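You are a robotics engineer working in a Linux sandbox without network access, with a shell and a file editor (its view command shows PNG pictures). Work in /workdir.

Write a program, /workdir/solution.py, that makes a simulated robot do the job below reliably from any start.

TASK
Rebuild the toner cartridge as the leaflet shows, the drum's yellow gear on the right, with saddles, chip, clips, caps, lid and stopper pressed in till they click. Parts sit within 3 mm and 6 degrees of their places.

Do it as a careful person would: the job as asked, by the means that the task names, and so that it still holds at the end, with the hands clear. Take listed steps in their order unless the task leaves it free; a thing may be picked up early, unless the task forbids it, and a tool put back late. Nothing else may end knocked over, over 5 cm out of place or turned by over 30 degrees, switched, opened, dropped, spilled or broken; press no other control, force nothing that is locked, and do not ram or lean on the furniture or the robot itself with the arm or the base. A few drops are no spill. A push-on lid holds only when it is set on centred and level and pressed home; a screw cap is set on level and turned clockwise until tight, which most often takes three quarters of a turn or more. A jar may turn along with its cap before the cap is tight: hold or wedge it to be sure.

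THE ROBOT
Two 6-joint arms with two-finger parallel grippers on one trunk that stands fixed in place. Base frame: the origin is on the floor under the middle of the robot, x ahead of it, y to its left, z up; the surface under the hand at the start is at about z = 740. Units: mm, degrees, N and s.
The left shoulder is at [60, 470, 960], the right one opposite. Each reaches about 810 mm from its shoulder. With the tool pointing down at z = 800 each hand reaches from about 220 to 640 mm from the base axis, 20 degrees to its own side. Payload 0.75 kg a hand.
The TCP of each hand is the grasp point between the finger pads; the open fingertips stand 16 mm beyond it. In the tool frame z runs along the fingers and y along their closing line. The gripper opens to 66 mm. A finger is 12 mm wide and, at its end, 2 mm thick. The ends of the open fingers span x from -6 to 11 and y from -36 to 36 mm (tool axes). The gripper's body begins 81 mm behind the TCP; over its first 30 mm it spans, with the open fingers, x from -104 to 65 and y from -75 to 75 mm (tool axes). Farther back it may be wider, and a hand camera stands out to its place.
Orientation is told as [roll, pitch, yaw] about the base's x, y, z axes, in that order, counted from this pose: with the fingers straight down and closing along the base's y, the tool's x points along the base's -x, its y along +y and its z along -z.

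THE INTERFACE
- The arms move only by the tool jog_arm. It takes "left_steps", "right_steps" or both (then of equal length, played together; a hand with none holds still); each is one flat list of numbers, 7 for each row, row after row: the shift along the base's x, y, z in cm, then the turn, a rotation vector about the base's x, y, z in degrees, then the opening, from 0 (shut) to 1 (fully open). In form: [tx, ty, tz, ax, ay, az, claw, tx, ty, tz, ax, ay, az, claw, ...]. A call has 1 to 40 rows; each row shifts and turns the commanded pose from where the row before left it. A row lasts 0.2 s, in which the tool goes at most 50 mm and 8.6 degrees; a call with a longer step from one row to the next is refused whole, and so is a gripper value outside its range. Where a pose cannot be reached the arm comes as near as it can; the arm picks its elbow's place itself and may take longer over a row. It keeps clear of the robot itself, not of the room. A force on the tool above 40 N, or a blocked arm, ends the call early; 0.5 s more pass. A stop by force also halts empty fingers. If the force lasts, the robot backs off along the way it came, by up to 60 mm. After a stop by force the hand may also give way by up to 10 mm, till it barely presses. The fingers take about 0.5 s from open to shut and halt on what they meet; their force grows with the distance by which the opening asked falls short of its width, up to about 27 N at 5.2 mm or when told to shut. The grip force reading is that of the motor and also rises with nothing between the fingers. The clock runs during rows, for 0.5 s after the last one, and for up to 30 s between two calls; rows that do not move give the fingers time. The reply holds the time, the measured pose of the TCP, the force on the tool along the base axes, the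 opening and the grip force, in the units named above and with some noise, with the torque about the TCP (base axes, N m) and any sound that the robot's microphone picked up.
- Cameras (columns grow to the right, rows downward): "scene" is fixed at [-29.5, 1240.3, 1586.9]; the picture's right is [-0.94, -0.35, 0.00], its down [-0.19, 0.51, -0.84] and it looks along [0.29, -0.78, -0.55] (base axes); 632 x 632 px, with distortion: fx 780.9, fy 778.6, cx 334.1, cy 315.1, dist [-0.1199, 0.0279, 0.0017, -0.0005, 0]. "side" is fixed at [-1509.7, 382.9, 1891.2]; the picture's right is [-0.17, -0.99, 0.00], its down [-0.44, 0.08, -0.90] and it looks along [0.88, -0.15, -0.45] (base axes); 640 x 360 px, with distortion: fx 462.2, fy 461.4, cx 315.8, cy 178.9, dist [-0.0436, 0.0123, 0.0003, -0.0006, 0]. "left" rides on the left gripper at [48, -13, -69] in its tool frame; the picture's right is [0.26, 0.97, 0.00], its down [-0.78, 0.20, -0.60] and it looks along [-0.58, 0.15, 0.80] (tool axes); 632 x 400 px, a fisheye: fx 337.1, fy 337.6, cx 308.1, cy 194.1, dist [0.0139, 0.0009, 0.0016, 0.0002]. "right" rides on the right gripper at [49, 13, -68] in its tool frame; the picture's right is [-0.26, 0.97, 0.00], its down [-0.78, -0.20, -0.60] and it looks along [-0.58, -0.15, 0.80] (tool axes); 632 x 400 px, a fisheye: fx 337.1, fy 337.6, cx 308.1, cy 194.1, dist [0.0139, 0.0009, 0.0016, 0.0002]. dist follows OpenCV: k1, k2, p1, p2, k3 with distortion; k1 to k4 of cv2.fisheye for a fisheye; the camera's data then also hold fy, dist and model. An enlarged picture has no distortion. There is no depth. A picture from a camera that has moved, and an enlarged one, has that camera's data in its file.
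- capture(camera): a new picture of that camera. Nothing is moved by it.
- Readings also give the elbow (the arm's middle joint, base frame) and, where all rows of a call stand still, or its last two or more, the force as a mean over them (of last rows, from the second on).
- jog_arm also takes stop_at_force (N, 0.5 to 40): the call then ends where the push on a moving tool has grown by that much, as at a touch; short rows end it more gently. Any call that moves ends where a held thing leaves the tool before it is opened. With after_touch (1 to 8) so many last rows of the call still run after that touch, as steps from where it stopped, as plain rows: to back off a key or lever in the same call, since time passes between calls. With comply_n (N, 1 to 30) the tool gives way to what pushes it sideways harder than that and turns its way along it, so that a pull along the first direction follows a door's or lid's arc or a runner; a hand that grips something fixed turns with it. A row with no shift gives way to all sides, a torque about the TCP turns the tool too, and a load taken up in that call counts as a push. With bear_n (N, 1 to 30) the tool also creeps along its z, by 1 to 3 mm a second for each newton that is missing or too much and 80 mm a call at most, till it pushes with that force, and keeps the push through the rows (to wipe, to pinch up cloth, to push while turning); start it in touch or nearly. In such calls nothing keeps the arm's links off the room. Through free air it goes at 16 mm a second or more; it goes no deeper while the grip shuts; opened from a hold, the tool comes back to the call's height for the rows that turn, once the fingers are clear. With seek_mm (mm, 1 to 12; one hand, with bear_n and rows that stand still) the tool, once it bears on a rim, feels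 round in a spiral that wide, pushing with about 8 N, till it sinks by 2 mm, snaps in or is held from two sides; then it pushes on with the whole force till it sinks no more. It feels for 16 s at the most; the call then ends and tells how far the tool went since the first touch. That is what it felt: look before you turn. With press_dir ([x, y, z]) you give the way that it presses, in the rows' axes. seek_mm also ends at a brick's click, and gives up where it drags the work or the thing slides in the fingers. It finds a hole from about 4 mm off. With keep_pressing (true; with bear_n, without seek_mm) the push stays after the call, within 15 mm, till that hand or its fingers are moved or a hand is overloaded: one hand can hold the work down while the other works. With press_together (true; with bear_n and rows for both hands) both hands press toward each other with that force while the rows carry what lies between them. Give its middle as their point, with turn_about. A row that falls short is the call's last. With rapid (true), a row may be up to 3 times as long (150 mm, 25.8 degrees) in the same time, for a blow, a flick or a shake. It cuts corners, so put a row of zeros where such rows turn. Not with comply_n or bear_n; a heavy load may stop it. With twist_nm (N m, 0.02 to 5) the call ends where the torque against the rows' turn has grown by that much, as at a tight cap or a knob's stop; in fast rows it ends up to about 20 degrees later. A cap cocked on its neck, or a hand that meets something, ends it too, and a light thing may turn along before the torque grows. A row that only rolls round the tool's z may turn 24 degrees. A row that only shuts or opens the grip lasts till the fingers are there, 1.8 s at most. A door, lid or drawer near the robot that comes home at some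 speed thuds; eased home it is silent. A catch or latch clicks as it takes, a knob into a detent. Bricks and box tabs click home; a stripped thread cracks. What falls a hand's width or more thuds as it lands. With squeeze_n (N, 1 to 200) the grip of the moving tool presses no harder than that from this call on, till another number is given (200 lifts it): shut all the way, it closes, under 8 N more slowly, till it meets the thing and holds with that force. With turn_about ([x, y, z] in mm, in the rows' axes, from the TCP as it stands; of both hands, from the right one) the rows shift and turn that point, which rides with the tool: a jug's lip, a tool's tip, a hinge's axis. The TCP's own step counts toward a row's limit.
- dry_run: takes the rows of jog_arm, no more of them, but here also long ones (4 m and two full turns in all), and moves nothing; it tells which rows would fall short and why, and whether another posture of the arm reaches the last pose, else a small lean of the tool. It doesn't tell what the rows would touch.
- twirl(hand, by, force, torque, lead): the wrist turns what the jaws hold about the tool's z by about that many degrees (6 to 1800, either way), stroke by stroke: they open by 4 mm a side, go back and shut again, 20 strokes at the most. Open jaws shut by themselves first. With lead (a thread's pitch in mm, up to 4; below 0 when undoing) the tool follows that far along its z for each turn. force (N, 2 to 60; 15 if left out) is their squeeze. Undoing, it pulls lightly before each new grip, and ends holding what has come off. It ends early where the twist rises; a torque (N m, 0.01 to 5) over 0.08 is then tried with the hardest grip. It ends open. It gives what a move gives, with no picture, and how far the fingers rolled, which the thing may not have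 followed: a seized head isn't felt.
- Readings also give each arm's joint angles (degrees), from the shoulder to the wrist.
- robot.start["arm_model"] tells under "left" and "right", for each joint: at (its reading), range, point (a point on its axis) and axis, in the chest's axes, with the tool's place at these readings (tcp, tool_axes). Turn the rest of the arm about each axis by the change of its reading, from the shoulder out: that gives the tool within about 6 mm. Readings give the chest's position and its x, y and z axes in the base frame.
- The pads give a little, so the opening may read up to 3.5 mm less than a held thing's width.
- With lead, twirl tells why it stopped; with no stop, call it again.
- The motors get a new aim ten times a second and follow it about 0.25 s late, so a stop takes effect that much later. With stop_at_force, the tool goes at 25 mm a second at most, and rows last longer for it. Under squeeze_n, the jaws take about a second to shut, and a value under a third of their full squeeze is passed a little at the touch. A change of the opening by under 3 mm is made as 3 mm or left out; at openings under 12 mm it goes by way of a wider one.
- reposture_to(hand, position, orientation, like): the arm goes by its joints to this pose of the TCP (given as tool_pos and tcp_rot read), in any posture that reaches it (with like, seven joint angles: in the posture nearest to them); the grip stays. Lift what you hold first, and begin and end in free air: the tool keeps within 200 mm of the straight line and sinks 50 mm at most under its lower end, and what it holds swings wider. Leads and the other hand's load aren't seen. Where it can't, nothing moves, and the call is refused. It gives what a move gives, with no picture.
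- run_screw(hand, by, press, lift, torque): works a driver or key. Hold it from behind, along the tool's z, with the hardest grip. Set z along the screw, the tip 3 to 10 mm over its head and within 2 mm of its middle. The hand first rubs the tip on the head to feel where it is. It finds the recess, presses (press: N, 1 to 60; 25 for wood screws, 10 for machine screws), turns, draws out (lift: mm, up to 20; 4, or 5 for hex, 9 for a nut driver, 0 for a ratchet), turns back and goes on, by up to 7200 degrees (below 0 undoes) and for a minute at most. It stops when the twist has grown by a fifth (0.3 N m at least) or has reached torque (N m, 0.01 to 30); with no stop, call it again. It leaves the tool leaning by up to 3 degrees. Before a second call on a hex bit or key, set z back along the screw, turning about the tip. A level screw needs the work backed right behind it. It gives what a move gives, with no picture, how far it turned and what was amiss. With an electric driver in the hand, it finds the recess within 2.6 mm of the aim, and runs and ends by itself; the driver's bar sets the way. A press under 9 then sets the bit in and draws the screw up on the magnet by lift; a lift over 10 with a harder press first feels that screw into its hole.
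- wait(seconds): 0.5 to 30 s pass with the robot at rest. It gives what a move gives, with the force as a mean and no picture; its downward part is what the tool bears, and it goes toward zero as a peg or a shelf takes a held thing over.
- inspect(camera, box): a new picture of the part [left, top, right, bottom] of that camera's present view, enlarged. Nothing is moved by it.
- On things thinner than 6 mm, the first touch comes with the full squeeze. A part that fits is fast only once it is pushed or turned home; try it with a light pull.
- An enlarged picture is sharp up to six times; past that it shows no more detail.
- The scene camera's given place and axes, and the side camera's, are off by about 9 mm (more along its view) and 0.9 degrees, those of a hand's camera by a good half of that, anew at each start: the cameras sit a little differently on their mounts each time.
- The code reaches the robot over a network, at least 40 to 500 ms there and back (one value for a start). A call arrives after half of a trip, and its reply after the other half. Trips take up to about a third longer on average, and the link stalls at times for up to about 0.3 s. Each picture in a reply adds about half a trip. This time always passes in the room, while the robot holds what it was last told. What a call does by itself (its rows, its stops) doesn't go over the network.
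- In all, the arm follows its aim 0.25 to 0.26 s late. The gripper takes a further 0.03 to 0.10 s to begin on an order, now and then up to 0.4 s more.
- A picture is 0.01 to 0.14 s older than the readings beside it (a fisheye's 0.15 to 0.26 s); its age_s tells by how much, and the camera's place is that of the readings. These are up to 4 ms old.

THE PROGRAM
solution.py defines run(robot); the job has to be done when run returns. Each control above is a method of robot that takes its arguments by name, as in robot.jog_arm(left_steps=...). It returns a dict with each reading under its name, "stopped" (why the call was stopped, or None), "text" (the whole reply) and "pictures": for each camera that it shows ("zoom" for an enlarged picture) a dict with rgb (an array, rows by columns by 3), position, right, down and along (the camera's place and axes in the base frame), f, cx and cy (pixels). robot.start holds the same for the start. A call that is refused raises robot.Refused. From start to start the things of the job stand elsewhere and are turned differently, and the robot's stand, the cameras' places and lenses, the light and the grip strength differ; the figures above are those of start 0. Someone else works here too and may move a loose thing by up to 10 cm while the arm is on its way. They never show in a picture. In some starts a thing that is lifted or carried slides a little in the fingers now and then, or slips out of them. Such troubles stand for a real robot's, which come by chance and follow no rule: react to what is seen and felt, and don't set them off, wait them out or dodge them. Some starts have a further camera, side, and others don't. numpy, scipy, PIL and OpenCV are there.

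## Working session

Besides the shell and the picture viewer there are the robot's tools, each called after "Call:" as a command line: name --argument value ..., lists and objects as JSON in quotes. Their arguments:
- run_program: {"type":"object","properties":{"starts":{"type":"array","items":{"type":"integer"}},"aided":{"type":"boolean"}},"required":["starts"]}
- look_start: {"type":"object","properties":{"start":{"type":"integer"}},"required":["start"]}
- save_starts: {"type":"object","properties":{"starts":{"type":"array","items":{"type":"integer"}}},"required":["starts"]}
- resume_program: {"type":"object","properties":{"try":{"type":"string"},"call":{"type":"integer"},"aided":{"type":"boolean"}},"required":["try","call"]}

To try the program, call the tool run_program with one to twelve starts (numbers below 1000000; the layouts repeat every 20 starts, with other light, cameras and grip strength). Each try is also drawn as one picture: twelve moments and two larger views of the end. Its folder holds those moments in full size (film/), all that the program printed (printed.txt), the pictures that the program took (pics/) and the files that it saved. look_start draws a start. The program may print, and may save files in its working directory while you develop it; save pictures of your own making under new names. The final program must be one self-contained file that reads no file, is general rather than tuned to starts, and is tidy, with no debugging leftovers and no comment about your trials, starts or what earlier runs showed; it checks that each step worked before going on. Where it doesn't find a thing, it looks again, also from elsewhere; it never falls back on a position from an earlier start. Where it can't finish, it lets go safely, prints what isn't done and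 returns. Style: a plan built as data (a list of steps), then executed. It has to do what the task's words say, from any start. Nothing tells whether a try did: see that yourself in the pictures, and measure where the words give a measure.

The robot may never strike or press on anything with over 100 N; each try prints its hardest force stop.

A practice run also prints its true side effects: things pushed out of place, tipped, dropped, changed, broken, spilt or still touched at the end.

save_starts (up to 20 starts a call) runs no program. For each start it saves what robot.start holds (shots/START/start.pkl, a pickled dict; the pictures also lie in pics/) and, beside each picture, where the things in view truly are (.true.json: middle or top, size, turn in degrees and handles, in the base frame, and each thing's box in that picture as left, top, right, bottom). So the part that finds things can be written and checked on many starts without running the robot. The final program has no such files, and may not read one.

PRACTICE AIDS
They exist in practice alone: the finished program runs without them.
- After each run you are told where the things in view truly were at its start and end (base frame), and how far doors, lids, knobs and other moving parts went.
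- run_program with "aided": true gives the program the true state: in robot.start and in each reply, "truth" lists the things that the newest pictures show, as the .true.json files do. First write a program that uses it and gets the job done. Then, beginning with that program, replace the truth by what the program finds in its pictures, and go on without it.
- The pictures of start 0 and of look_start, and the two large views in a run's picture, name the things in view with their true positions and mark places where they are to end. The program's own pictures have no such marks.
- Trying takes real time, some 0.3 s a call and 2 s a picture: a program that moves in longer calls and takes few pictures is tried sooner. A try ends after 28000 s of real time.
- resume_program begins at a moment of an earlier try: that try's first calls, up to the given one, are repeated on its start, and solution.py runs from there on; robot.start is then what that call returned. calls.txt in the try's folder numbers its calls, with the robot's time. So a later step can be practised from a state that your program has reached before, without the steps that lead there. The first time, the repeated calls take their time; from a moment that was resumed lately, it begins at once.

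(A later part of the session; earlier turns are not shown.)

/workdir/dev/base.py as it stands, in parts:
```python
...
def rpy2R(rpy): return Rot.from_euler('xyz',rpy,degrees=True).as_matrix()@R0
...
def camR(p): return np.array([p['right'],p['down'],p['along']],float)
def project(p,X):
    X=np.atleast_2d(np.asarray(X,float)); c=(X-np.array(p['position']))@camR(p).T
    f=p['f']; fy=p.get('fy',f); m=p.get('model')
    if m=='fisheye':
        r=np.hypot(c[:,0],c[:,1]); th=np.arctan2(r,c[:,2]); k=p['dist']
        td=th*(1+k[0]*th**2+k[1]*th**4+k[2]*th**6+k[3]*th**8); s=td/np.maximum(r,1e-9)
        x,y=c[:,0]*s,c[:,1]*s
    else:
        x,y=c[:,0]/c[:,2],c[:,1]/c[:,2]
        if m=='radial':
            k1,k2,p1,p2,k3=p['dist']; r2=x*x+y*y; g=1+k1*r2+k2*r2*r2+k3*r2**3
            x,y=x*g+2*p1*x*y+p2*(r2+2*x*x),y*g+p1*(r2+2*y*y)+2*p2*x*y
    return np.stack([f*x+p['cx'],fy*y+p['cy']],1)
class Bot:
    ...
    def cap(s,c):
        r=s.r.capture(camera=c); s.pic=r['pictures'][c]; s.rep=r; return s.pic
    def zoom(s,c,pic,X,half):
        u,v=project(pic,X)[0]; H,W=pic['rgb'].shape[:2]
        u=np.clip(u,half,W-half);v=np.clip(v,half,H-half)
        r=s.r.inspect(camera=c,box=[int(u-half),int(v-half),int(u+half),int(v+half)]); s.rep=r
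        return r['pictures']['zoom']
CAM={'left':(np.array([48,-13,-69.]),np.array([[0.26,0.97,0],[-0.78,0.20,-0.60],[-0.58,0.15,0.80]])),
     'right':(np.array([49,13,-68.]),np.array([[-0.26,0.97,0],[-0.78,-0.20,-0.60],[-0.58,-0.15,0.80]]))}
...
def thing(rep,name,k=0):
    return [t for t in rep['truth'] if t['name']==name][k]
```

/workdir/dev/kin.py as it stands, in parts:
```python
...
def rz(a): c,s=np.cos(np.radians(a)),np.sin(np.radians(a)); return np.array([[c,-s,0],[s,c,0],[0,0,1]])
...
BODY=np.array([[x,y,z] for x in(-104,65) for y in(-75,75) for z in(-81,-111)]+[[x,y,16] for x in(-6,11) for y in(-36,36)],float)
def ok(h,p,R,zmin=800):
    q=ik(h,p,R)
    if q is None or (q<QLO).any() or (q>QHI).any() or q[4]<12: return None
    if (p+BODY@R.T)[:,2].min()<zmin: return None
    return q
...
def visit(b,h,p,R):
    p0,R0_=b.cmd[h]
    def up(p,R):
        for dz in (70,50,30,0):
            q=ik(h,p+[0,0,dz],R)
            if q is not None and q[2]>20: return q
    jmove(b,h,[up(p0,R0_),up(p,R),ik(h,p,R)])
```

View /workdir/dev/m.png

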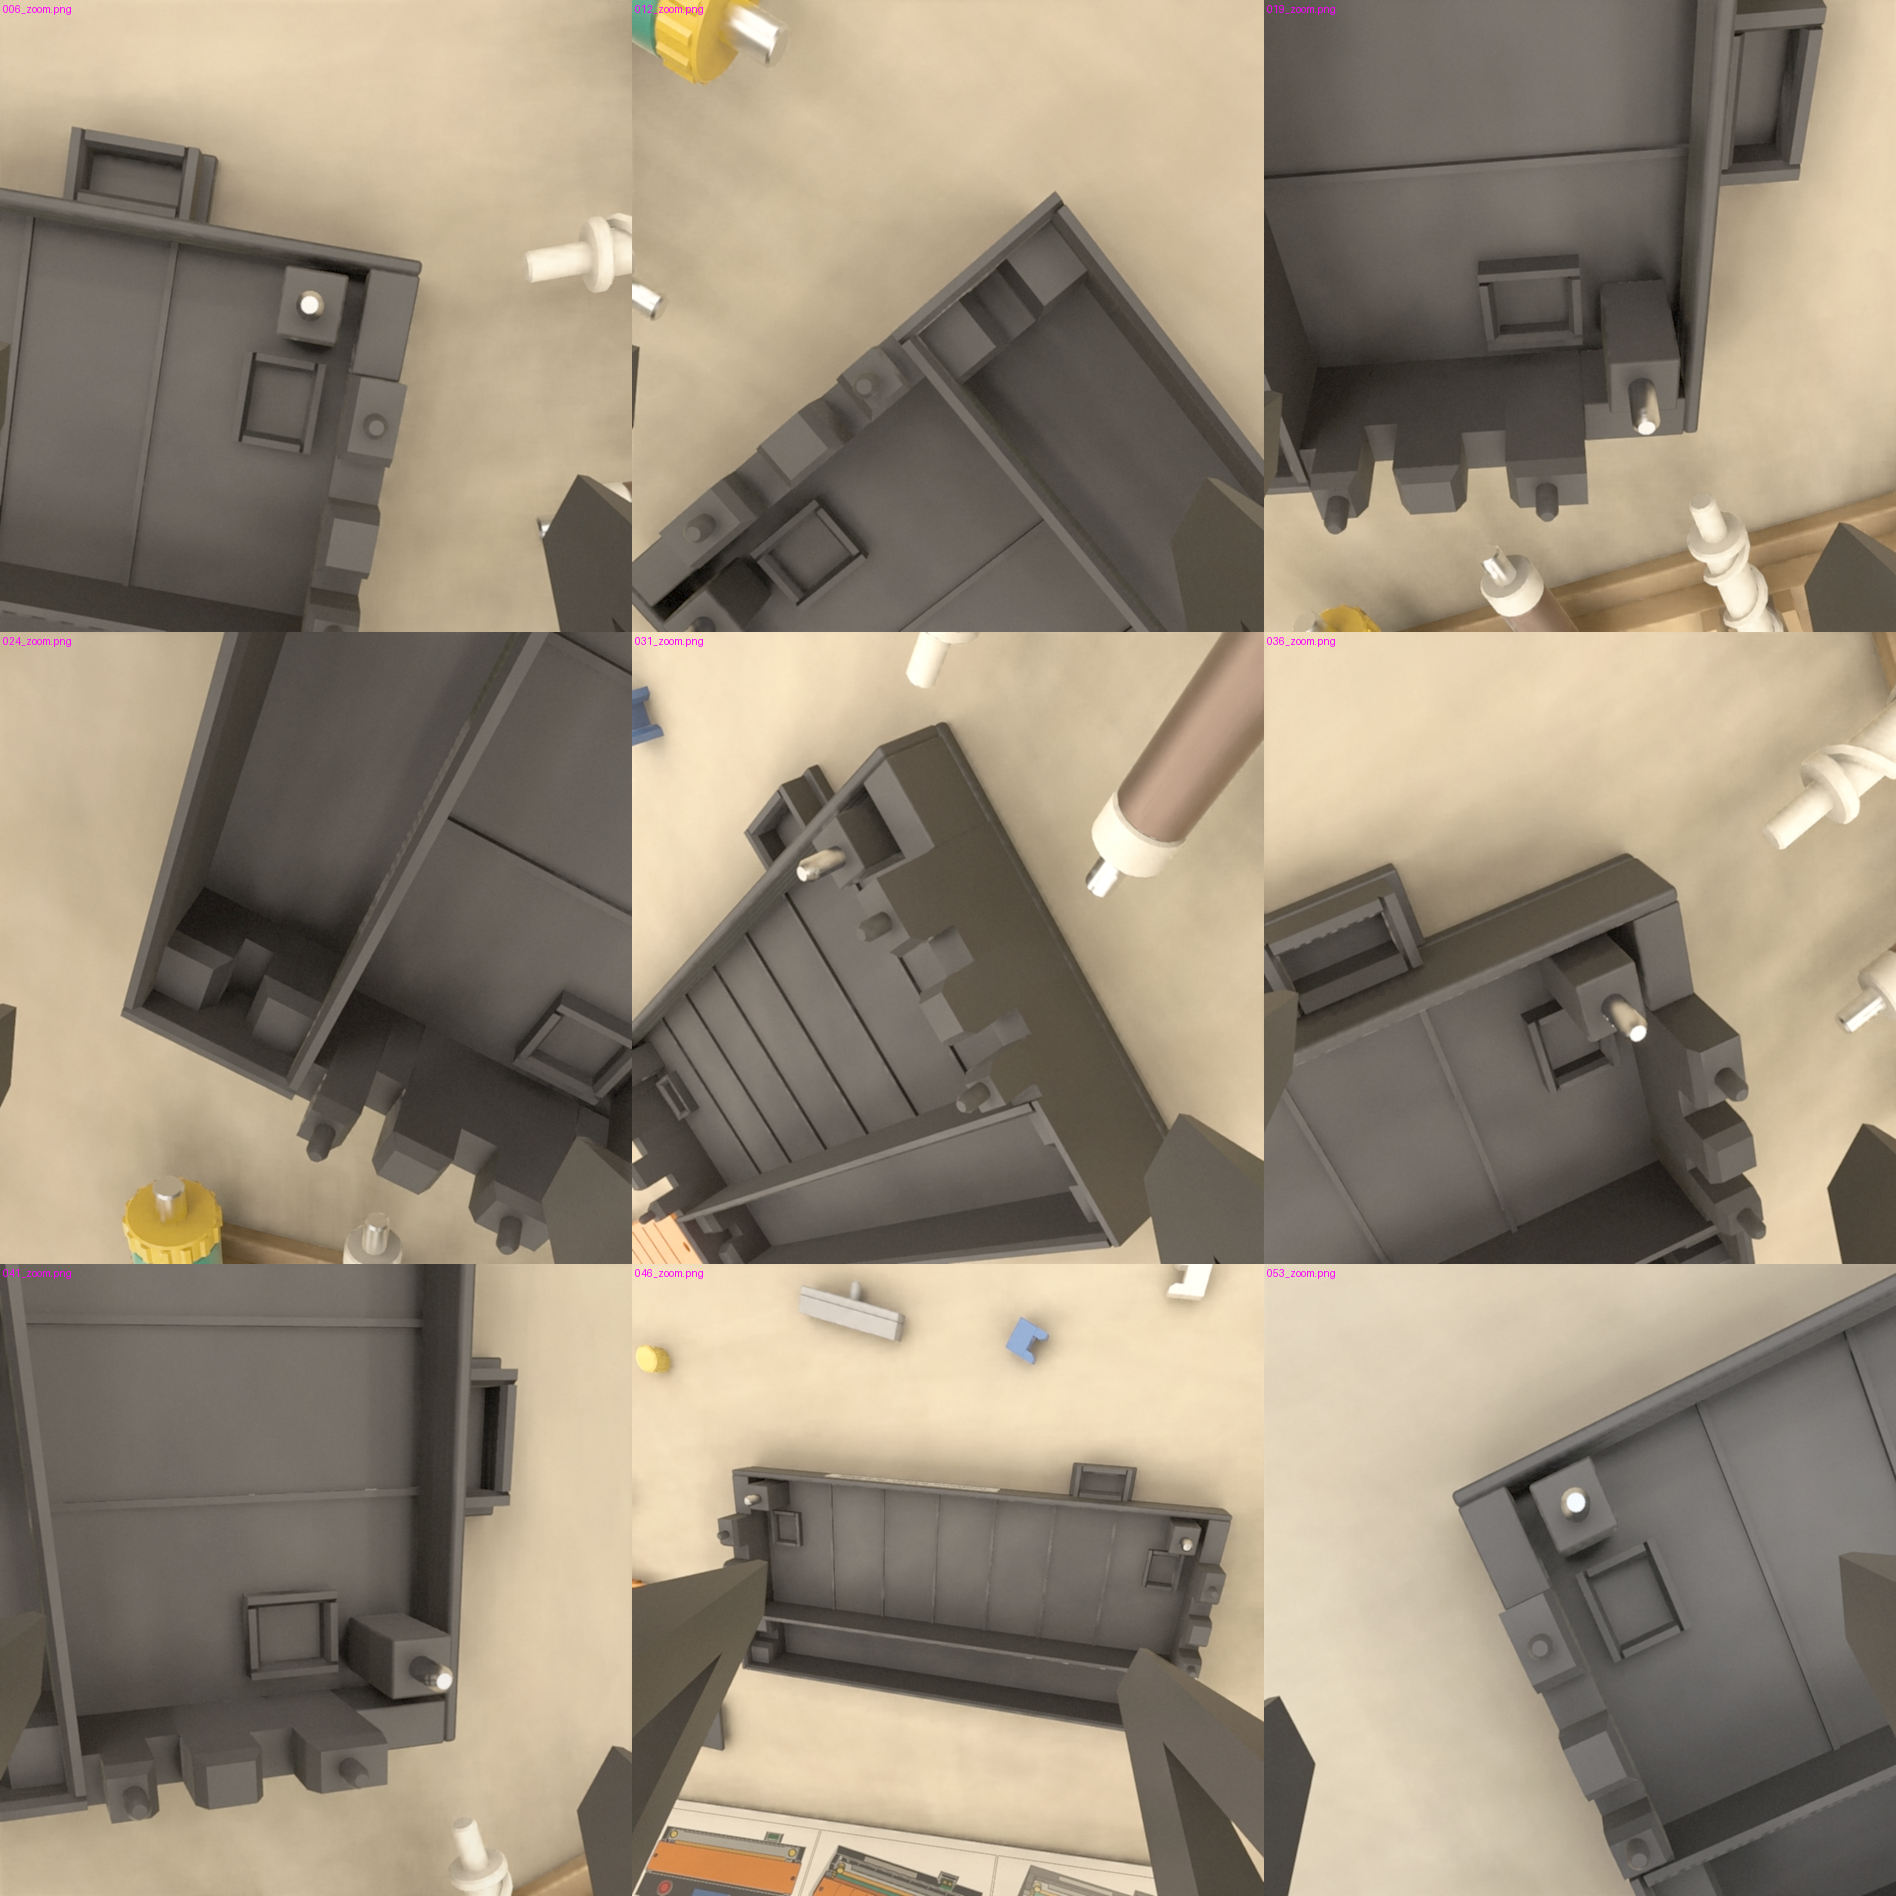

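```bash
cd /workdir; cat > dev/ba.py <<'E'
exec(open('/workdir/dev/base.py').read()); exec(open('/workdir/dev/kin.py').read())
from scipy.optimize import least_squares
import glob
ids=['006','012','019','024','031','036','041','046','053']
cams={i:json.load(open(f'runs/007_start16/pics/{i}_zoom.json')) for i in ids}
obs={ # name: {img:(x,y)} ; 'r' prefix mirrored
'pin':{'006':(309,304),'019':(1646,427),'031':(802,873),'036':(1638,1032),'041':(444,1680),'046':(1187,1546),'r046':(748,1500),'r053':(1575,1502)},
'peg1':{'006':(376,427),'012':(694,531),'019':(1546,513),'024':(507,1246),'031':(867,931),'036':(1740,1091),'041':(360,1778),'r046':(721,1535),'046':(1212,1593),'r053':(1540,1648)},
'peg2':{'012':(864,386),'019':(1336,524),'024':(316,1154),'031':(965,1104),'036':(1758,1230),'041':(140,1811),'r053':(1637,1854)},
'backtop':{'012':(1056,192),'024':(122,1013),'031':(1118,1246)},
'pk_if':{'006':(251,352),'012':(800,604),'019':(1581,269),'041':(339,1600),'036':(1521,1016),'r053':(1650,1540)},
'pk_of':{'006':(325,365),'012':(750,553),'019':(1587,343),'041':(341,1675),'024':(596,1101),'r053':(1576,1574)},
'pk_ob':{'006':(310,454),'012':(818,499),'019':(1486,349),'041':(247,1680),'024':(514,1061),'r053':(1615,1662)},
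'pk_ib':{'006':(237,441),'012':(868,553),'019':(1478,276),'041':(243,1603),'024':(562,1006),'036':(1551,1092),'r053':(1684,1629)},
'fronttop':{'006':(422,263),'019':(1697,432),'036':(1678,889),'041':(455,1741),'046':(1231,1516),'r046':(733,1471),'r053':(1452,1494),'031':(880,747)},
'frontbot':{'031':(945,723),'036':(1630,854)},
'low_of':{'006':(419,277),'019':(1684,433),'036':(1679,903),'041':(443,1742),'r053':(1459,1509)},
'low_if':{'006':(371,270),'019':(1684,399),'036':(1631,921),'r053':(1506,1487),'031':(863,783)},
'low_ob':{'006':(399,380),'019':(1586,440),'036':(1693,992),'041':(388,1750),'031':(934,846)},
't1_of':{'006':(407,383),'019':(1588,504),'036':(1739,1035),'041':(387,1785),'r053':(1499,1613)},
't1_if':{'006':(354,374),'041':(373,1742),'036':(1686,1055),'r053':(1549,1590)},
't2_of':{'006':(368,578),'019':(1456,512),'041':(256,1804)},
'post_if':{'006':(286,266),'r053':(1590,1458),'041':(446,1635),'019':(1678,358)},
'post_ib':{'006':(277,334),'r053':(1617,1520),'041':(390,1640),'019':(1608,361)},
'post_ob':{'006':(336,346),'r053':(1563,1548),'041':(395,1697),'019':(1612,411)},
'divtop_o':{'012':(901,341),'024':(288,1088),'041':(76,1798)},
'chip_of':{'006':(200,149),'019':(1799,180),'041':(509,1505),'036':(1395,896)},
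'chip_if':{'006':(73,127),'019':(1826,20),'041':(517,1370)},
'chipbase_of':{'006':(217,156),'036':(1394,864),'031':(820,765)},
'rib0':{'006':(176,243),'019':(1688,150),'041':(418,1491),'036':(1422,1012)},
'rib0b':{'006':(130,585),'041':(52,1506),'036':(1514,1231),'024':(449,820)},
'rib1':{'006':(31,218),'041':(421,1322)},
'aug_b':{'012':(1087,272),'024':(172,928)},
'aug_bt':{'012':(1055,296),'024':(216,967)},
'aug_ft':{'012':(995,347),'024':(275,986)},
'slotA_f':{'019':(1506,430),'024':(497,1143)},
'slotA_b':{'019':(1464,432),'024':(463,1127)},
'slotB_f':{'019':(1396,424),'024':(404,1082)},
'slotB_b':{'019':(1368,425),'024':(378,1069)},
}
S=rz(-91);C=np.array([452,20,740.])
names=list(obs)
def campose(i,x):
    c=cams[i]; R=camR(c)@S; p=S.T@(np.array(c['position'])-C)
    return R@Rot.from_rotvec(x[:3]/57.3).as_matrix(),p+x[3:]
def res(x):
    X=x[:3*len(names)].reshape(-1,3); P=x[3*len(names):].reshape(-1,6); r=[]
    cp={i:campose(i,P[k]) for k,i in enumerate(ids)}
    for n,Xn in zip(names,X):
        for i,uv in obs[n].items():
            Y=Xn*[-1,1,1] if i[0]=='r' else Xn; i=i[-3:]; k=ids.index(i)
            R,p=cp[i]; c=R@(Y-p); cam=cams[i]
            r+=[cam['f']*c[0]/c[2]+cam['cx']-(uv[0]-632*(k%3)),cam['f']*c[1]/c[2]+cam['cy']-(uv[1]-632*(k//3))]
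    g=lambda n:X[names.index(n)]
    r+=[20*(g('backtop')[0]+132),20*(g('fronttop')[0]+132),20*g('frontbot')[2],20*(g('backtop')[1]+g('fronttop')[1]),20*(g('pk_if')[2]-g('pk_ib')[2]),10*(g('peg1')[2]-g('peg2')[2]),20*(g('frontbot')[1]-g('fronttop')[1])]
    return np.r_[r,(P/[10,10,10,30,30,30]).ravel()]
x0=np.r_[np.tile([-115,0,25.],len(names)),np.zeros(6*len(ids))]
o=least_squares(res,x0); o=least_squares(res,o.x,loss='soft_l1',f_scale=2)
for n,X in zip(names,o.x[:3*len(names)].reshape(-1,3)): print(n,X.round(1))
P=o.x[3*len(names):].reshape(-1,6); print(P.round(1)); print(np.percentile(np.abs(o.fun),[50,90,99]))
pickle.dump({i:campose(i,P[k]) for k,i in enumerate(ids)},open('dev/ba.pkl','wb'))
E
python3 dev/ba.py
```

```text
pin [-112.5  -45.7   38.3]
peg1 [-128.   -26.7   43. ]
peg2 [-128.    13.7   42.9]
backtop [-132.    58.1   29.2]
pk_if [-100.9  -35.9    5.8]
pk_of [-117.1  -35.9    7.4]
pk_ob [-116.9  -16.     7.3]
pk_ib [-100.9  -16.1    5.8]
fronttop [-132.   -58.1   19.8]
frontbot [-131.8  -58.1    0. ]
low_of [-131.9  -55.3   19.8]
low_if [-122.4  -55.2   19.8]
low_ob [-131.8  -35.4   20. ]
t1_of [-132.3  -34.7   37.5]
t1_if [-122.8  -34.3   34.7]
t2_of [-130.7   -7.7   39.6]
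post_if [-106.6  -52.2   26.8]
post_ib [-106.8  -39.9   26.2]
post_ob [-117.9  -40.2   27.5]
divtop_o [-129.3   23.    30.1]
chip_of [-84.  -73.5  10.4]
chip_if [-58.5 -72.9  12.5]
chipbase_of [-86.6 -74.6   0.1]
rib0 [-80.7 -54.6   6.1]
rib0b [-80.8  20.    4.4]
rib1 [-49.1 -55.2   4.1]
aug_b [-117.7   55.5   17.5]
aug_bt [-118.4   47.3   21.9]
aug_ft [-118.    33.8   18.6]
slotA_f [-124.3  -19.2   23.4]
slotA_b [-123.   -11.    24.8]
slotB_f [-123.2    3.    20.9]
slotB_b [-123.2    8.8   20.8]
[[  1.1   2.5   1.2  -5.8 -10.4   1.7]
 [  3.5   0.7   0.8 -11.5   1.9  -5. ]
 [  1.5  -0.6   1.4   4.7  -7.6  -7. ]
 [  3.8  -2.4  -0.8   4.6   3.6 -13.1]
 [  0.5   3.1   1.1 -10.   -6.9  -6.1]
 [  1.4  -0.5   0.8  -5.1 -14.5  -3.7]
 [  1.4   1.7   1.3   1.5  -2.8  -0.2]
 [  1.5   1.5   1.7  -8.2  -9.    3.8]
 [ -0.6   1.4  -4.   -0.   -5.3  -0.9]]
[ 0.41835988  2.37763337 11.98569641]
```

```bash
cd /workdir; cat > dev/geo.py <<'E'
def loft(a,b,smooth=False,quiet=False):
    return dict(a=np.array(a,float),b=np.array(b,float),smooth=smooth,quiet=quiet)
def prism(axis,lo,hi,poly,**k):
    poly=np.array(poly,float)
    return loft(np.insert(poly,axis,lo,1),np.insert(poly,axis,hi,1),**k)
def box(x0,x1,y0,y1,z0,z1,**k): return prism(2,z0,z1,[(x0,y0),(x1,y0),(x1,y1),(x0,y1)],**k)
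def rod(axis,lo,hi,r,at=(0,0),r2=None,n=20,**k):
    t=np.arange(n)*2*np.pi/n; ring=np.stack([np.cos(t),np.sin(t)],1)
    return loft(np.insert(at+ring*r,axis,lo,1),np.insert(at+ring*(r if r2 is None else r2),axis,hi,1),smooth=True,**k)
def mirrored(ps,axis=0):
    m=np.ones(3);m[axis]=-1
    return ps+[dict(p,a=p['a']*m,b=p['b']*m) for p in ps]
def moved(ps,R=np.eye(3),t=(0,0,0)): return [dict(p,a=p['a']@R.T+t,b=p['b']@R.T+t) for p in ps]
def unit(v): return v/np.maximum(np.linalg.norm(v,axis=-1,keepdims=True),1e-12)
def vertices(ps): return np.concatenate([np.r_[p['a'],p['b']] for p in ps])
class Solid:
    def __init__(s,pieces,pitch=1.5):
        s.pieces=pieces; s.V=vertices(pieces); planes=[];first=[];E=[];base=0;np_=0
        for p in pieces:
            a,b=p['a'],p['b'];n=len(a);nx=np.roll(np.arange(n),-1);mid=(a.mean(0)+b.mean(0))/2
            N=np.r_[np.cross(b[nx]-a,b-a[nx]),[np.cross(a,a[nx]).sum(0),np.cross(b,b[nx]).sum(0)]]
            on=np.r_[(a+b+a[nx]+b[nx])/4,[a.mean(0),b.mean(0)]]; N=unit(N); N*=np.sign(((on-mid)*N).sum(1))[:,None]
            planes.append(np.c_[N,(N*on).sum(1)]);first.append(np_)
            if not p['quiet']:
                for i in range(n):
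                    E+=[(base+i,base+nx[i],np_+i,np_+n,0),(base+n+i,base+n+nx[i],np_+i,np_+n+1,0),(base+i,base+n+i,np_+i,np_+(i-1)%n,p['smooth'])]
            base+=2*n;np_+=n+2
        s.planes=np.concatenate(planes);s.first=np.array(first)
        E=np.array(E,int).reshape(-1,5);L=np.linalg.norm(s.V[E[:,1]]-s.V[E[:,0]],axis=1)
        cnt=np.where(L>0.3,np.maximum(1,np.round(L/pitch/np.clip(L/40,1,2))),0).astype(int); e=np.repeat(np.arange(len(E)),cnt)
        w=(np.arange(len(e))-np.repeat(np.cumsum(cnt)-cnt,cnt)+0.5)/cnt[e]; E=E[e]
        P=s.V[E[:,0]]*(1-w[:,None])+s.V[E[:,1]]*w[:,None]; T=unit(s.V[E[:,1]]-s.V[E[:,0]])
        n1,n2=s.planes[E[:,2],:3],s.planes[E[:,3],:3]
        filled=sum(s.inside(P+0.12*(np.cos(t)*n1+np.sin(t)*np.cross(T,n1))).astype(int) for t in (np.arange(24)+0.5)*np.pi/12)
        keep=(filled<23)&((filled!=12)|((E[:,4]==1)&~s.inside(P+0.1*unit(n1+n2))))
        s.E,s.w,s.P,s.T,s.n1,s.n2,s.smooth=E[keep],w[keep],P[keep],T[keep],n1[keep],n2[keep],E[keep,4]==1
    def depth(s,P): return np.maximum.reduceat(P@s.planes[:,:3].T-s.planes[:,3],s.first,1).min(1)
    def inside(s,P): return s.depth(P)<0
    def blocks(s,eye,P,grow=-0.04):
        gap=(s.planes[:,3]+grow-s.planes[:,:3]@eye).astype('f4'); rate=((P-eye)@s.planes[:,:3].T).astype('f4')
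        t=gap/np.where(np.abs(rate)<1e-7,1e-7,rate)
        tin=np.maximum.reduceat(np.where(rate<=-1e-7,t,0),s.first,1); tout=np.minimum.reduceat(np.where(rate>-1e-7,t,1),s.first,1)
        return (tin<np.minimum(tout,1)).any(1)
    def facing(s,eye):
        f1,f2=((eye-s.P)*s.n1).sum(1)>0,((eye-s.P)*s.n2).sum(1)>0
        return np.flatnonzero(np.where(s.smooth,f1!=f2,f1|f2))
def prep(rgb,blur=0.8):
    return cv2.GaussianBlur(np.sqrt(rgb.astype('f4')/255+0.01),(0,0),blur)
def profiles(img,uv,nrm,R,tang=(-2,0,2)):
    d=np.arange(-R-1,R+2,dtype='f4'); t=np.stack([-nrm[:,1],nrm[:,0]],1); acc=0
    for k in tang:
        xy=((uv+k*t)[:,None]+d[None,:,None]*nrm[:,None]).astype('f4')
        acc=acc+cv2.remap(img,xy[...,0],xy[...,1],cv2.INTER_LINEAR,borderMode=cv2.BORDER_REPLICATE)
    acc/=len(tang)
    return np.linalg.norm(acc[:,2:]-acc[:,:-2],axis=2)
def nearest_edge(g,floor=0.012):
    R=(g.shape[1]-1)//2; d=np.arange(-R,R+1)
    peak=np.zeros_like(g,bool); peak[:,1:-1]=(g[:,1:-1]>=g[:,:-2])&(g[:,1:-1]>g[:,2:])
    sc=peak*(g>floor)*np.sqrt(g)*np.exp(-0.5*(d/(0.6*R))**2); k=np.clip(sc.argmax(1),1,2*R-1); i=np.arange(len(g))
    a,b,c=g[i,k-1],g[i,k],g[i,k+1]
    off=d[k]+np.clip(0.5*(a-c)/np.minimum(a-2*b+c,-1e-9),-.5,.5)
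    return off,np.where(sc.max(1)>0,b/(b+3*floor),0)
E
cat > dev/cal.py <<'E'
for _f in ('base','kin','geo'): exec(open(f'/workdir/dev/{_f}.py').read())
from PIL import Image, ImageDraw
import glob
from scipy.optimize import least_squares
def load(f):
    c=json.load(open(f.replace('.png','.json'))); c['rgb']=np.array(Image.open(f).convert('RGB')); c['file']=f; return c
def pc(c,X):
    return project(dict(c,position=[0,0,0],right=[1,0,0],down=[0,1,0],along=[0,0,1]),X)
class View:
    def __init__(s,f,R,p,mask=None):
        s.c=load(f);s.R=R;s.p=p;s.img=prep(s.c['rgb']);s.mask=mask
    def uv(s,X): return pc(s.c,(X-s.p)@s.R.T)
    def vis(s,S,others=()):
        i=S.facing(s.p); uv=s.uv(S.P[i]); H,W=s.img.shape[:2]
        k=(uv>3).all(1)&(uv[:,0]<W-4)&(uv[:,1]<H-4)&((S.P[i]-s.p)@s.R[2]>10); i=i[k]
        if s.mask is not None: i=i[~s.mask[uv[k,1].astype(int),uv[k,0].astype(int)]]
        for o in (S,)+tuple(others): i=i[~o.blocks(s.p,S.P[i])]
        return i
def overlay(views,make,par,out='/workdir/dev/m.png',cols=3,gamma=0.6,up=1,crop=None,pitch=0.7):
    S=Solid(make(par),pitch); ims=[]
    for n,v in enumerate(views):
        a=((v.c['rgb']/255.)**gamma*255).astype('uint8'); uv=v.uv(S.P[v.vis(S)]); u=up
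        if crop=='auto':
            m=(uv.min(0)+uv.max(0))/2; h=np.ptp(uv,axis=0).max()*0.6; cr=[m[0]-h,m[1]-h,2*h]
        elif crop: cr=crop[n]
        else: cr=[0,0,a.shape[1]]
        u=632*up/cr[2]
        a=cv2.warpAffine(a,np.array([[u,0,-cr[0]*u],[0,u,-cr[1]*u]],float),(int(632*up),int(632*up)),flags=cv2.INTER_CUBIC)
        for x,y in (uv-cr[:2])*u: cv2.circle(a,(int(round(x*16)),int(round(y*16))),10,(255,0,0),-1,cv2.LINE_AA,4)
        ims.append(a)
    while len(ims)%cols: ims.append(ims[0]*0)
    Image.fromarray(np.concatenate([np.concatenate(ims[k:k+cols],1) for k in range(0,len(ims),cols)])).save(out)
def fit(views,make,par,free,radii=(10,8,6,5,4,3,3),sig=2.0,pitch=1.0,posesig=(10,30),verbose=True):
    par=dict(par);par0=dict(par); nf=len(free)
    for R in radii:
        S=Solid(make(par),pitch); dP=[]
        for k in free:
            dV=(vertices(make(dict(par,**{k:par[k]+0.01})))-S.V)/0.01
            dP.append(dV[S.E[:,0]]*(1-S.w[:,None])+dV[S.E[:,1]]*S.w[:,None])
        Js=[];rs=[];ws=[]
        for n,v in enumerate(views):
            i=v.vis(S);P=S.P[i];uv=v.uv(P);t=unit(v.uv(P+0.05*S.T[i])-uv);nr=np.stack([-t[:,1],t[:,0]],1)
            off,w=nearest_edge(profiles(v.img,uv,nr,R+1))
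            G=np.stack([((v.uv(P+0.01*e)-uv)*nr).sum(1)/0.01 for e in np.eye(3)],1)
            J=np.zeros((len(i),nf+6*len(views)))
            for a in range(nf): J[:,a]=(G*dP[a][i]).sum(1)
            J[:,nf+6*n:nf+6*n+3]=np.cross(P-v.p,G)/57.3; J[:,nf+6*n+3:nf+6*n+6]=-G
            Js.append(J);rs.append(off);ws.append(w)
        J,r,w0=np.concatenate(Js),np.concatenate(rs),np.concatenate(ws)
        pr=np.r_[np.full(nf,1/sig**2),np.tile(np.repeat(1/np.array(posesig,float)**2,3),len(views))]*10
        b0=np.r_[[par0[k]-par[k] for k in free],np.zeros(6*len(views))]; x=np.zeros(J.shape[1])
        for it in range(6):
            e=r-J@x; w=w0/(1+(e/(R/4.))**2); H=(J.T*w)@J+np.diag(pr); x=np.linalg.solve(H,(J.T*w)@r+pr*b0)
        for a,k in enumerate(free): par[k]+=x[a]
        for n,v in enumerate(views):
            y=x[nf+6*n:nf+6*n+6]; v.R=v.R@Rot.from_rotvec(y[:3]/57.3).as_matrix(); v.p=v.p+y[3:]
    if verbose:
        sd=np.sqrt(np.diag(np.linalg.inv(H)))*3
        print('median res',np.median(np.abs(e[w0>0])).round(2),'inl',np.mean((np.abs(e)<1)&(w0>0)).round(2))
        print(', '.join(f'{k}={par[k]:.2f}'+(f'(±{sd[a]:.1f})' if sd[a]>0.25 else '') for a,k in enumerate(free)))
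    return par
E
cat > dev/fshell.py <<'E'
exec(open('/workdir/dev/cal.py').read())
par=dict(W=132,Y0=-58,Y1=58,fz=4,fw=-55,fh=20,ex=122.5,ty=-35,th=37,tc=31,ch=2,ay=-15,aw=4,az=23,by=6,bw=3,bz=21,ty1=20,dy0=20,dy1=23,dh=30,hx=129,by1=55,
 pegx=127.5,peg1=-26.7,peg2=13.7,pegr=2.2,pegr2=1.7,pegz=43,gx=118,gy=39,gw=3,gz=12,gh=21,gc=16,gch=2,px=112.5,py=-46,pw=6,ph=27,pinr=2.5,pinz=35,pinz2=38.5,pinr2=1.5,
 sx=109,sy=-26,sw=6.5,sl=7.5,st=2,sh=7,cx=-71,cy=-67,cw=10.5,cl=4.5,ct=2,chh=12,cb=3,cbw=15,cby=-74.6,ribh=0.8,ribw=0.7,rib0=16,rib=32.2,z0=0)
def shell(p):
    globals().update({'_'+k:v for k,v in p.items()}); g=type('P',(),p)
    def tower(x0,x1,y0,y1,c0,c1,zc,zt): return [prism(0,x0,x1,[(y0,g.fz),(y1,g.fz),(y1,zc),(y1-c1,zt),(y0+c0,zt),(y0,zc)])]
    def frame(x,y,w,l,t,z0,z1): return [box(x-w-t,x-w,y-l-t,y+l+t,z0,z1),box(x+w,x+w+t,y-l-t,y+l+t,z0,z1),box(x-w,x+w,y-l-t,y-l,z0,z1),box(x-w,x+w,y+l,y+l+t,z0,z1)]
    end=[box(g.ex,g.W,g.fw,g.ty,g.fz,g.fh)]+tower(g.ex,g.W,g.ty,g.ay-g.aw,0,g.ch,g.tc,g.th)+tower(g.ex,g.W,g.ay+g.aw,g.by-g.bw,g.ch,g.ch,g.tc,g.th)+tower(g.ex,g.W,g.by+g.bw,g.dy0,g.ch,0,g.tc,g.th)
    end+=[box(g.ex,g.W,g.ay-g.aw,g.ay+g.aw,g.fz,g.az),box(g.ex,g.W,g.by-g.bw,g.by+g.bw,g.fz,g.bz),box(g.hx,g.W,g.dy0,g.Y1,g.fz,g.dh)]
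    end+=tower(g.gx,g.hx,g.dy1,g.gy-g.gw,0,g.gch,g.gc,g.gh)+tower(g.gx,g.hx,g.gy+g.gw,g.by1,g.gch,0,g.gc,g.gh)+[box(g.gx,g.hx,g.gy-g.gw,g.gy+g.gw,g.fz,g.gz)]
    end+=[rod(2,g.th,g.pegz,g.pegr,(g.pegx,y),g.pegr2,12) for y in (g.peg1,g.peg2)]
    end+=[box(g.px-g.pw,g.px+g.pw,g.py-g.pw,g.py+g.pw,g.fz,g.ph),rod(2,g.ph,g.pinz,g.pinr,(g.px,g.py),n=12),rod(2,g.pinz,g.pinz2,g.pinr,(g.px,g.py),g.pinr2,12)]
    end+=frame(g.sx,g.sy,g.sw,g.sl,g.st,g.fz,g.sh)
    end+=[box(g.rib0+k*g.rib-g.ribw,g.rib0+k*g.rib+g.ribw,g.fw,g.dy0,g.fz,g.fz+g.ribh) for k in range(3)]
    return mirrored(end)+[box(-g.W,g.W,g.Y0,g.Y1,g.z0,g.fz),box(-g.W,g.W,g.Y0,g.fw,g.fz,g.fh),box(-g.hx,g.hx,g.dy0,g.dy1,g.fz,g.dh),box(-g.hx,g.hx,g.by1,g.Y1,g.fz,g.dh),
       box(g.cx-g.cbw,g.cx+g.cbw,g.cby,g.Y0,g.z0,g.cb)]+frame(g.cx,g.cy,g.cw,g.cl,g.ct,g.cb,g.chh)
if __name__=='__main__':
    ba=pickle.load(open('dev/ba.pkl','rb'))
    views=[View(f'runs/007_start16/pics/{i}_zoom.png',*ba[i]) for i in ba]
    free=[k for k in par if k not in('W','Y1','fz')]
    par=fit(views,shell,par,[],radii=(8,6,4))
    par=fit(views,shell,par,free,radii=(10,8,8,6,6,5,4,3,3))
    pickle.dump((par,{v.c['file']:(v.R,v.p) for v in views}),open('dev/shell.pkl','wb'))
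    overlay([views[k] for k in (0,2,3,4,5,6)],shell,par,gamma=0.5)
E
time python3 dev/fshell.py
```

```text
median res 1.25 inl 0.39

median res 0.32 inl 0.69
Y0=-60.59, fw=-57.91, fh=21.60, ex=122.00, ty=-36.74, th=39.97, tc=36.78, ch=1.96, ay=-16.67, aw=4.39, az=27.86, by=4.34, bw=3.38, bz=23.85, ty1=20.00(±1.9), dy0=20.24, dy1=22.15, dh=31.91, hx=128.85, by1=55.00, pegx=127.55, peg1=-28.62, peg2=12.39, pegr=2.28, pegr2=1.35, pegz=46.90, gx=117.48, gy=39.19, gw=3.32, gz=12.00(±0.4), gh=24.07, gc=16.68(±0.4), gch=2.45, px=112.01, py=-48.28, pw=6.09, ph=29.59, pinr=2.12, pinz=35.04(±1.8), pinz2=40.53(±0.3), pinr2=1.95, sx=108.37, sy=-27.74, sw=6.80, sl=8.29, st=1.61, sh=8.81, cx=-69.81, cy=-68.79, cw=11.30, cl=5.25, ct=2.09, chh=11.80, cb=1.82, cbw=16.13, cby=-77.06, ribh=0.97, ribw=0.00, rib0=16.13, rib=32.20, z0=0.76
real	0m14.751s
user	0m24.551s
sys	0m1.652s
```

View /workdir/dev/m.png

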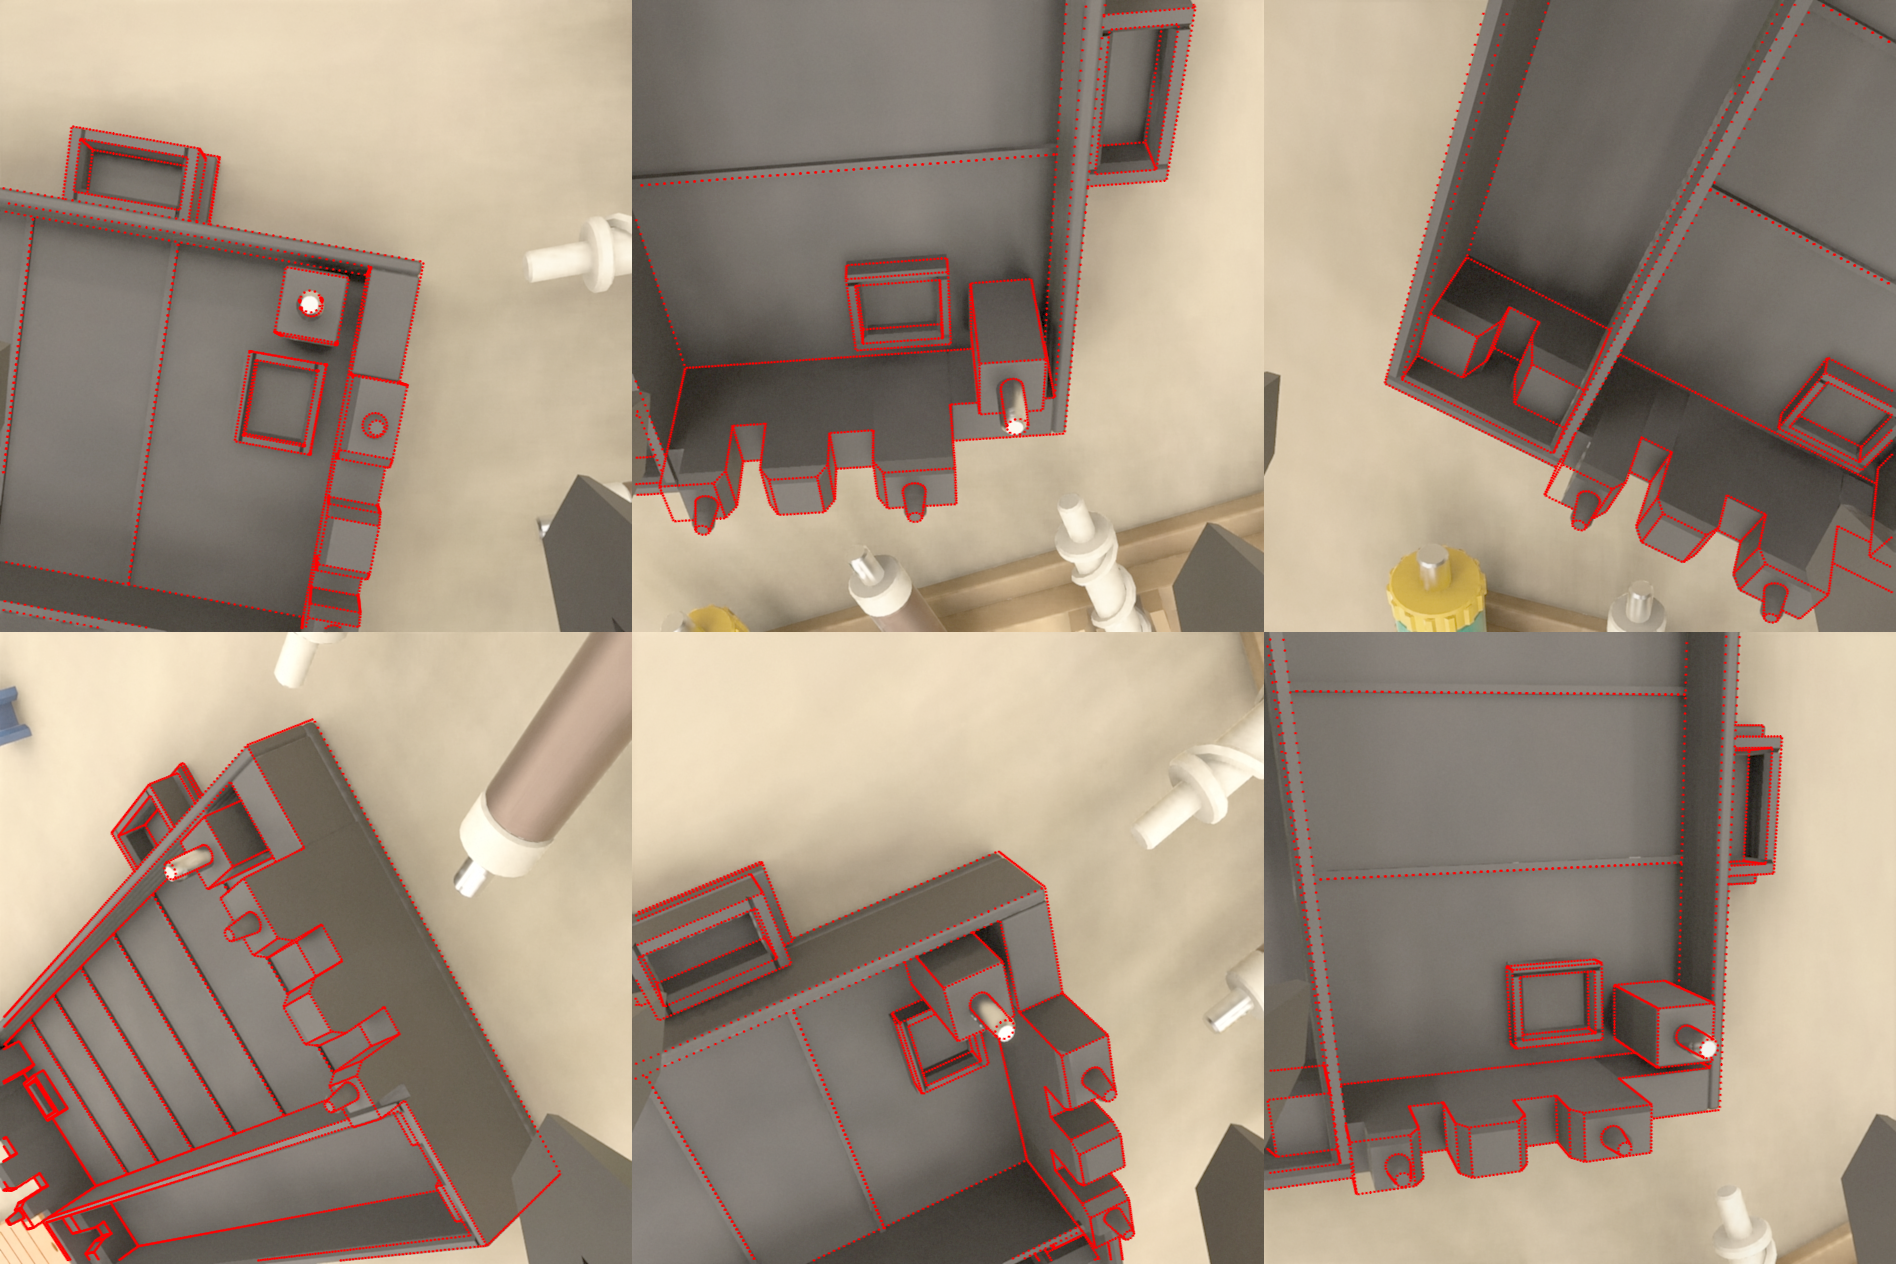

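```bash
cd /workdir; cat > dev/photo.py <<'E'
def viewpose2(h,X,v,dist,zmin):
    v=np.array(v,float);v/=np.linalg.norm(v); c,A=CAM[h]; best=None
    for ang in (20,28,36,46,56):
        d=np.array([-np.sin(np.radians(ang)),0.27*np.sin(np.radians(ang))*np.sign(-c[1]),np.cos(np.radians(ang))]); d/=np.linalg.norm(d)
        Ra=Rot.align_vectors([v],[d])[0].as_matrix()
        for a in range(0,360,10):
            R=Rot.from_rotvec(v*np.radians(a)).as_matrix()@Ra; p=np.asarray(X,float)-R@(c+d*dist)
            q=ok(h,p,R,zmin); B=p+BODY@R.T
            if q is None or B[:,0].max()>620 or B[:,0].min()<190: continue
            cost=abs(q[3])+0.3*abs(q[5])+2*max(0,50-q[2])+0.5*abs(q[4]-80)+ang
            if best is None or cost<best[0]: best=(cost,p,R,q)
    return best
def session(b,views):
    park={'left':np.array([300,420,980.]),'right':np.array([300,-420,980.])}
    visit(b,'right',park['right'],rpy2R([0,0,0])); prev='left'; plan=[]; index=[]
    for tag,X,v,dist,half in views:
        opts=[(r[0],h,r) for h in('left','right') for r in [viewpose2(h,X,v,dist,800)] if r]
        if not opts: print('no',tag,np.round(v,1)); continue
        _,h,r=min(opts,key=lambda o:o[0]); plan.append((h,tag,X,r,half))
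    for h,tag,X,r,half in sorted(plan,key=lambda o:o[0]):
        if h!=prev: visit(b,prev,park[prev],rpy2R([0,0,0])); prev=h
        visit(b,h,r[1],r[2]); b.r.wait(seconds=0.5)
        pic=b.cap(h); b.zoom(h,pic,X,half); index.append(tag)
    json.dump(index,open('index.json','w'))
def dirn(az,el): return np.array([np.cos(np.radians(az))*np.cos(np.radians(el)),np.sin(np.radians(az))*np.cos(np.radians(el)),-np.sin(np.radians(el))])
E
cat > dev/t1.py <<'E'
def run(robot):
    b=Bot(robot); V=[]
    T=lambda n,k=0:thing(robot.start,n,k)
    for n,k in (('white roller saddle',0),('blue roller saddle',0),('counter chip',0),('wiper clip',1),('hopper stopper',0),('bearing cap',0),('bearing cap',1)):
        t=T(n,k); X=np.array(t['centre'])
        for az,el,d in ((0,85,170),(70,45,190),(-70,45,190),(0,25,280),(180,50,190)):
            V.append((n+str(k),X,dirn(az,el),d,70 if 'cap' in n and d<250 else 53))
    sh=T('cartridge shell'); C=np.array(sh['centre']); S=rz(sh['yaw'])
    for az,el,d in ((0,85,160),(-70,45,190),(70,45,190),(0,30,220)):
        V.append(('chippocket',C+S@[-70,-60,-10],dirn(az,el),d,70))
    for az,el,d in ((90,30,230),(-90,30,230),(0,30,230)):
        V.append(('endL',C+S@[-120,-25,0],dirn(az,el),d,80)); V.append(('endR',C+S@[120,25,0],dirn(az,el),d,80))
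    session(b,V)
E
cat dev/base.py dev/kin.py dev/photo.py dev/t1.py > solution.py
cat > dev/sheet.py <<'E'
import sys,glob,json,numpy as np
from PIL import Image, ImageDraw
run=glob.glob(f'/workdir/runs/{sys.argv[1]}_*')[0]; idx=json.load(open(run+'/index.json')); fs=sorted(glob.glob(run+'/pics/*zoom.png'))
cols=int(sys.argv[2]); gam=float(sys.argv[3]); crop=int(sys.argv[4]); ims=[]
for pat in sys.argv[5:]:
  for f,t in zip(fs,idx):
    if pat in t:
        a=(np.asarray(Image.open(f).convert('RGB'))/255.)**gam*255; o=(632-crop)//2
        i=Image.fromarray(a[o:o+crop,o:o+crop].astype('uint8')); ImageDraw.Draw(i).text((3,3),f.split('/')[-1][:3]+' '+t,fill=(255,0,255)); ims.append(i)
M=Image.new('RGB',(crop*cols,crop*((len(ims)+cols-1)//cols)))
for k,i in enumerate(ims): M.paste(i,((k%cols)*crop,(k//cols)*crop))
M.save('/workdir/dev/m.png')
E
```

```text
(no output)
```

Call:
run_program --starts '[16]' --aided true

```text
start 16: the program ran to its end; ended at 358 s after 145 calls; force stops 0; side effects: none; picture: runs/008_start16/film.png
truly, at the start (base frame, mm): cartridge shell middle [452.0, 20.0, 763.0], turned -91.0 degrees; charge roller middle [311.0, 276.0, 762.0], turned -71.0 degrees; toner auger middle [360.0, 292.0, 763.0], turned -71.0 degrees; developer roller middle [409.0, 309.0, 763.0], turned -71.0 degrees; imaging drum middle [459.0, 326.0, 768.0], turned -71.0 degrees; drum wiper middle [341.0, -397.0, 746.0], turned 29.0 degrees; drum cover middle [503.0, -320.0, 745.0], turned -90.0 degrees; white roller saddle middle [307.0, 114.0, 746.0], turned 85.0 degrees; wiper clip middle [423.0, -208.0, 746.0], turned 97.0 degrees; bearing cap middle [318.0, -42.0, 746.0], turned 168.0 degrees; blue roller saddle middle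 [332.0, 46.0, 746.0], turned -117.0 degrees; wiper clip middle [345.0, -162.0, 746.0], turned 109.0 degrees; bearing cap middle [258.0, -93.0, 750.0], turned -28.0 degrees; counter chip middle [262.0, -16.0, 744.0], turned 178.0 degrees; hopper lid middle [574.0, -284.0, 750.0], turned 87.0 degrees; hopper stopper middle [335.0, -242.0, 750.0], turned -112.0 degrees
truly, at the end (base frame, mm): cartridge shell middle [452.0, 20.0, 763.0], turned -91.0 degrees; charge roller middle [311.0, 276.0, 762.0], turned -71.0 degrees; toner auger middle [360.0, 292.0, 763.0], turned -71.0 degrees; developer roller middle [409.0, 309.0, 763.0], turned -71.0 degrees; imaging drum middle [459.0, 326.0, 768.0], turned -71.0 degrees; drum wiper middle [341.0, -397.0, 746.0], turned 29.0 degrees; drum cover middle [503.0, -320.0, 745.0], turned -90.0 degrees; white roller saddle middle [307.0, 114.0, 746.0], turned 85.0 degrees; wiper clip middle [423.0, -208.0, 746.0], turned 97.0 degrees; bearing cap middle [318.0, -42.0, 746.0], turned 168.0 degrees; blue roller saddle middle [332.0, 46.0, 746.0], turned -117.0 degrees; wiper clip middle [345.0, -162.0, 746.0], turned 109.0 degrees; bearing cap middle [258.0, -93.0, 750.0], turned -28.0 degrees; counter chip middle [262.0, -16.0, 744.0], turned 178.0 degrees; hopper lid middle [574.0, -284.0, 750.0], turned 87.0 degrees; hopper stopper middle [335.0, -242.0, 750.0], turned -112.0 degrees
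no white roller saddle0 [ 0.9  0.  -0.4]
no blue roller saddle0 [ 0.9  0.  -0.4]
no counter chip0 [ 0.2  0.7 -0.7]
no counter chip0 [ 0.2 -0.7 -0.7]
no counter chip0 [ 0.9  0.  -0.4]
no wiper clip1 [ 0.9  0.  -0.4]
no hopper stopper0 [ 0.9  0.  -0.4]
no bearing cap0 [ 0.9  0.  -0.4]
no bearing cap1 [ 0.2  0.7 -0.7]
no bearing cap1 [ 0.2 -0.7 -0.7]
no bearing cap1 [ 0.9  0.  -0.4]
no chippocket [ 0.9  0.  -0.5]
```

```bash
cd /workdir; python3 dev/sheet.py 008 4 0.9 480 white blue counter clip
```

```text
(no output)
```

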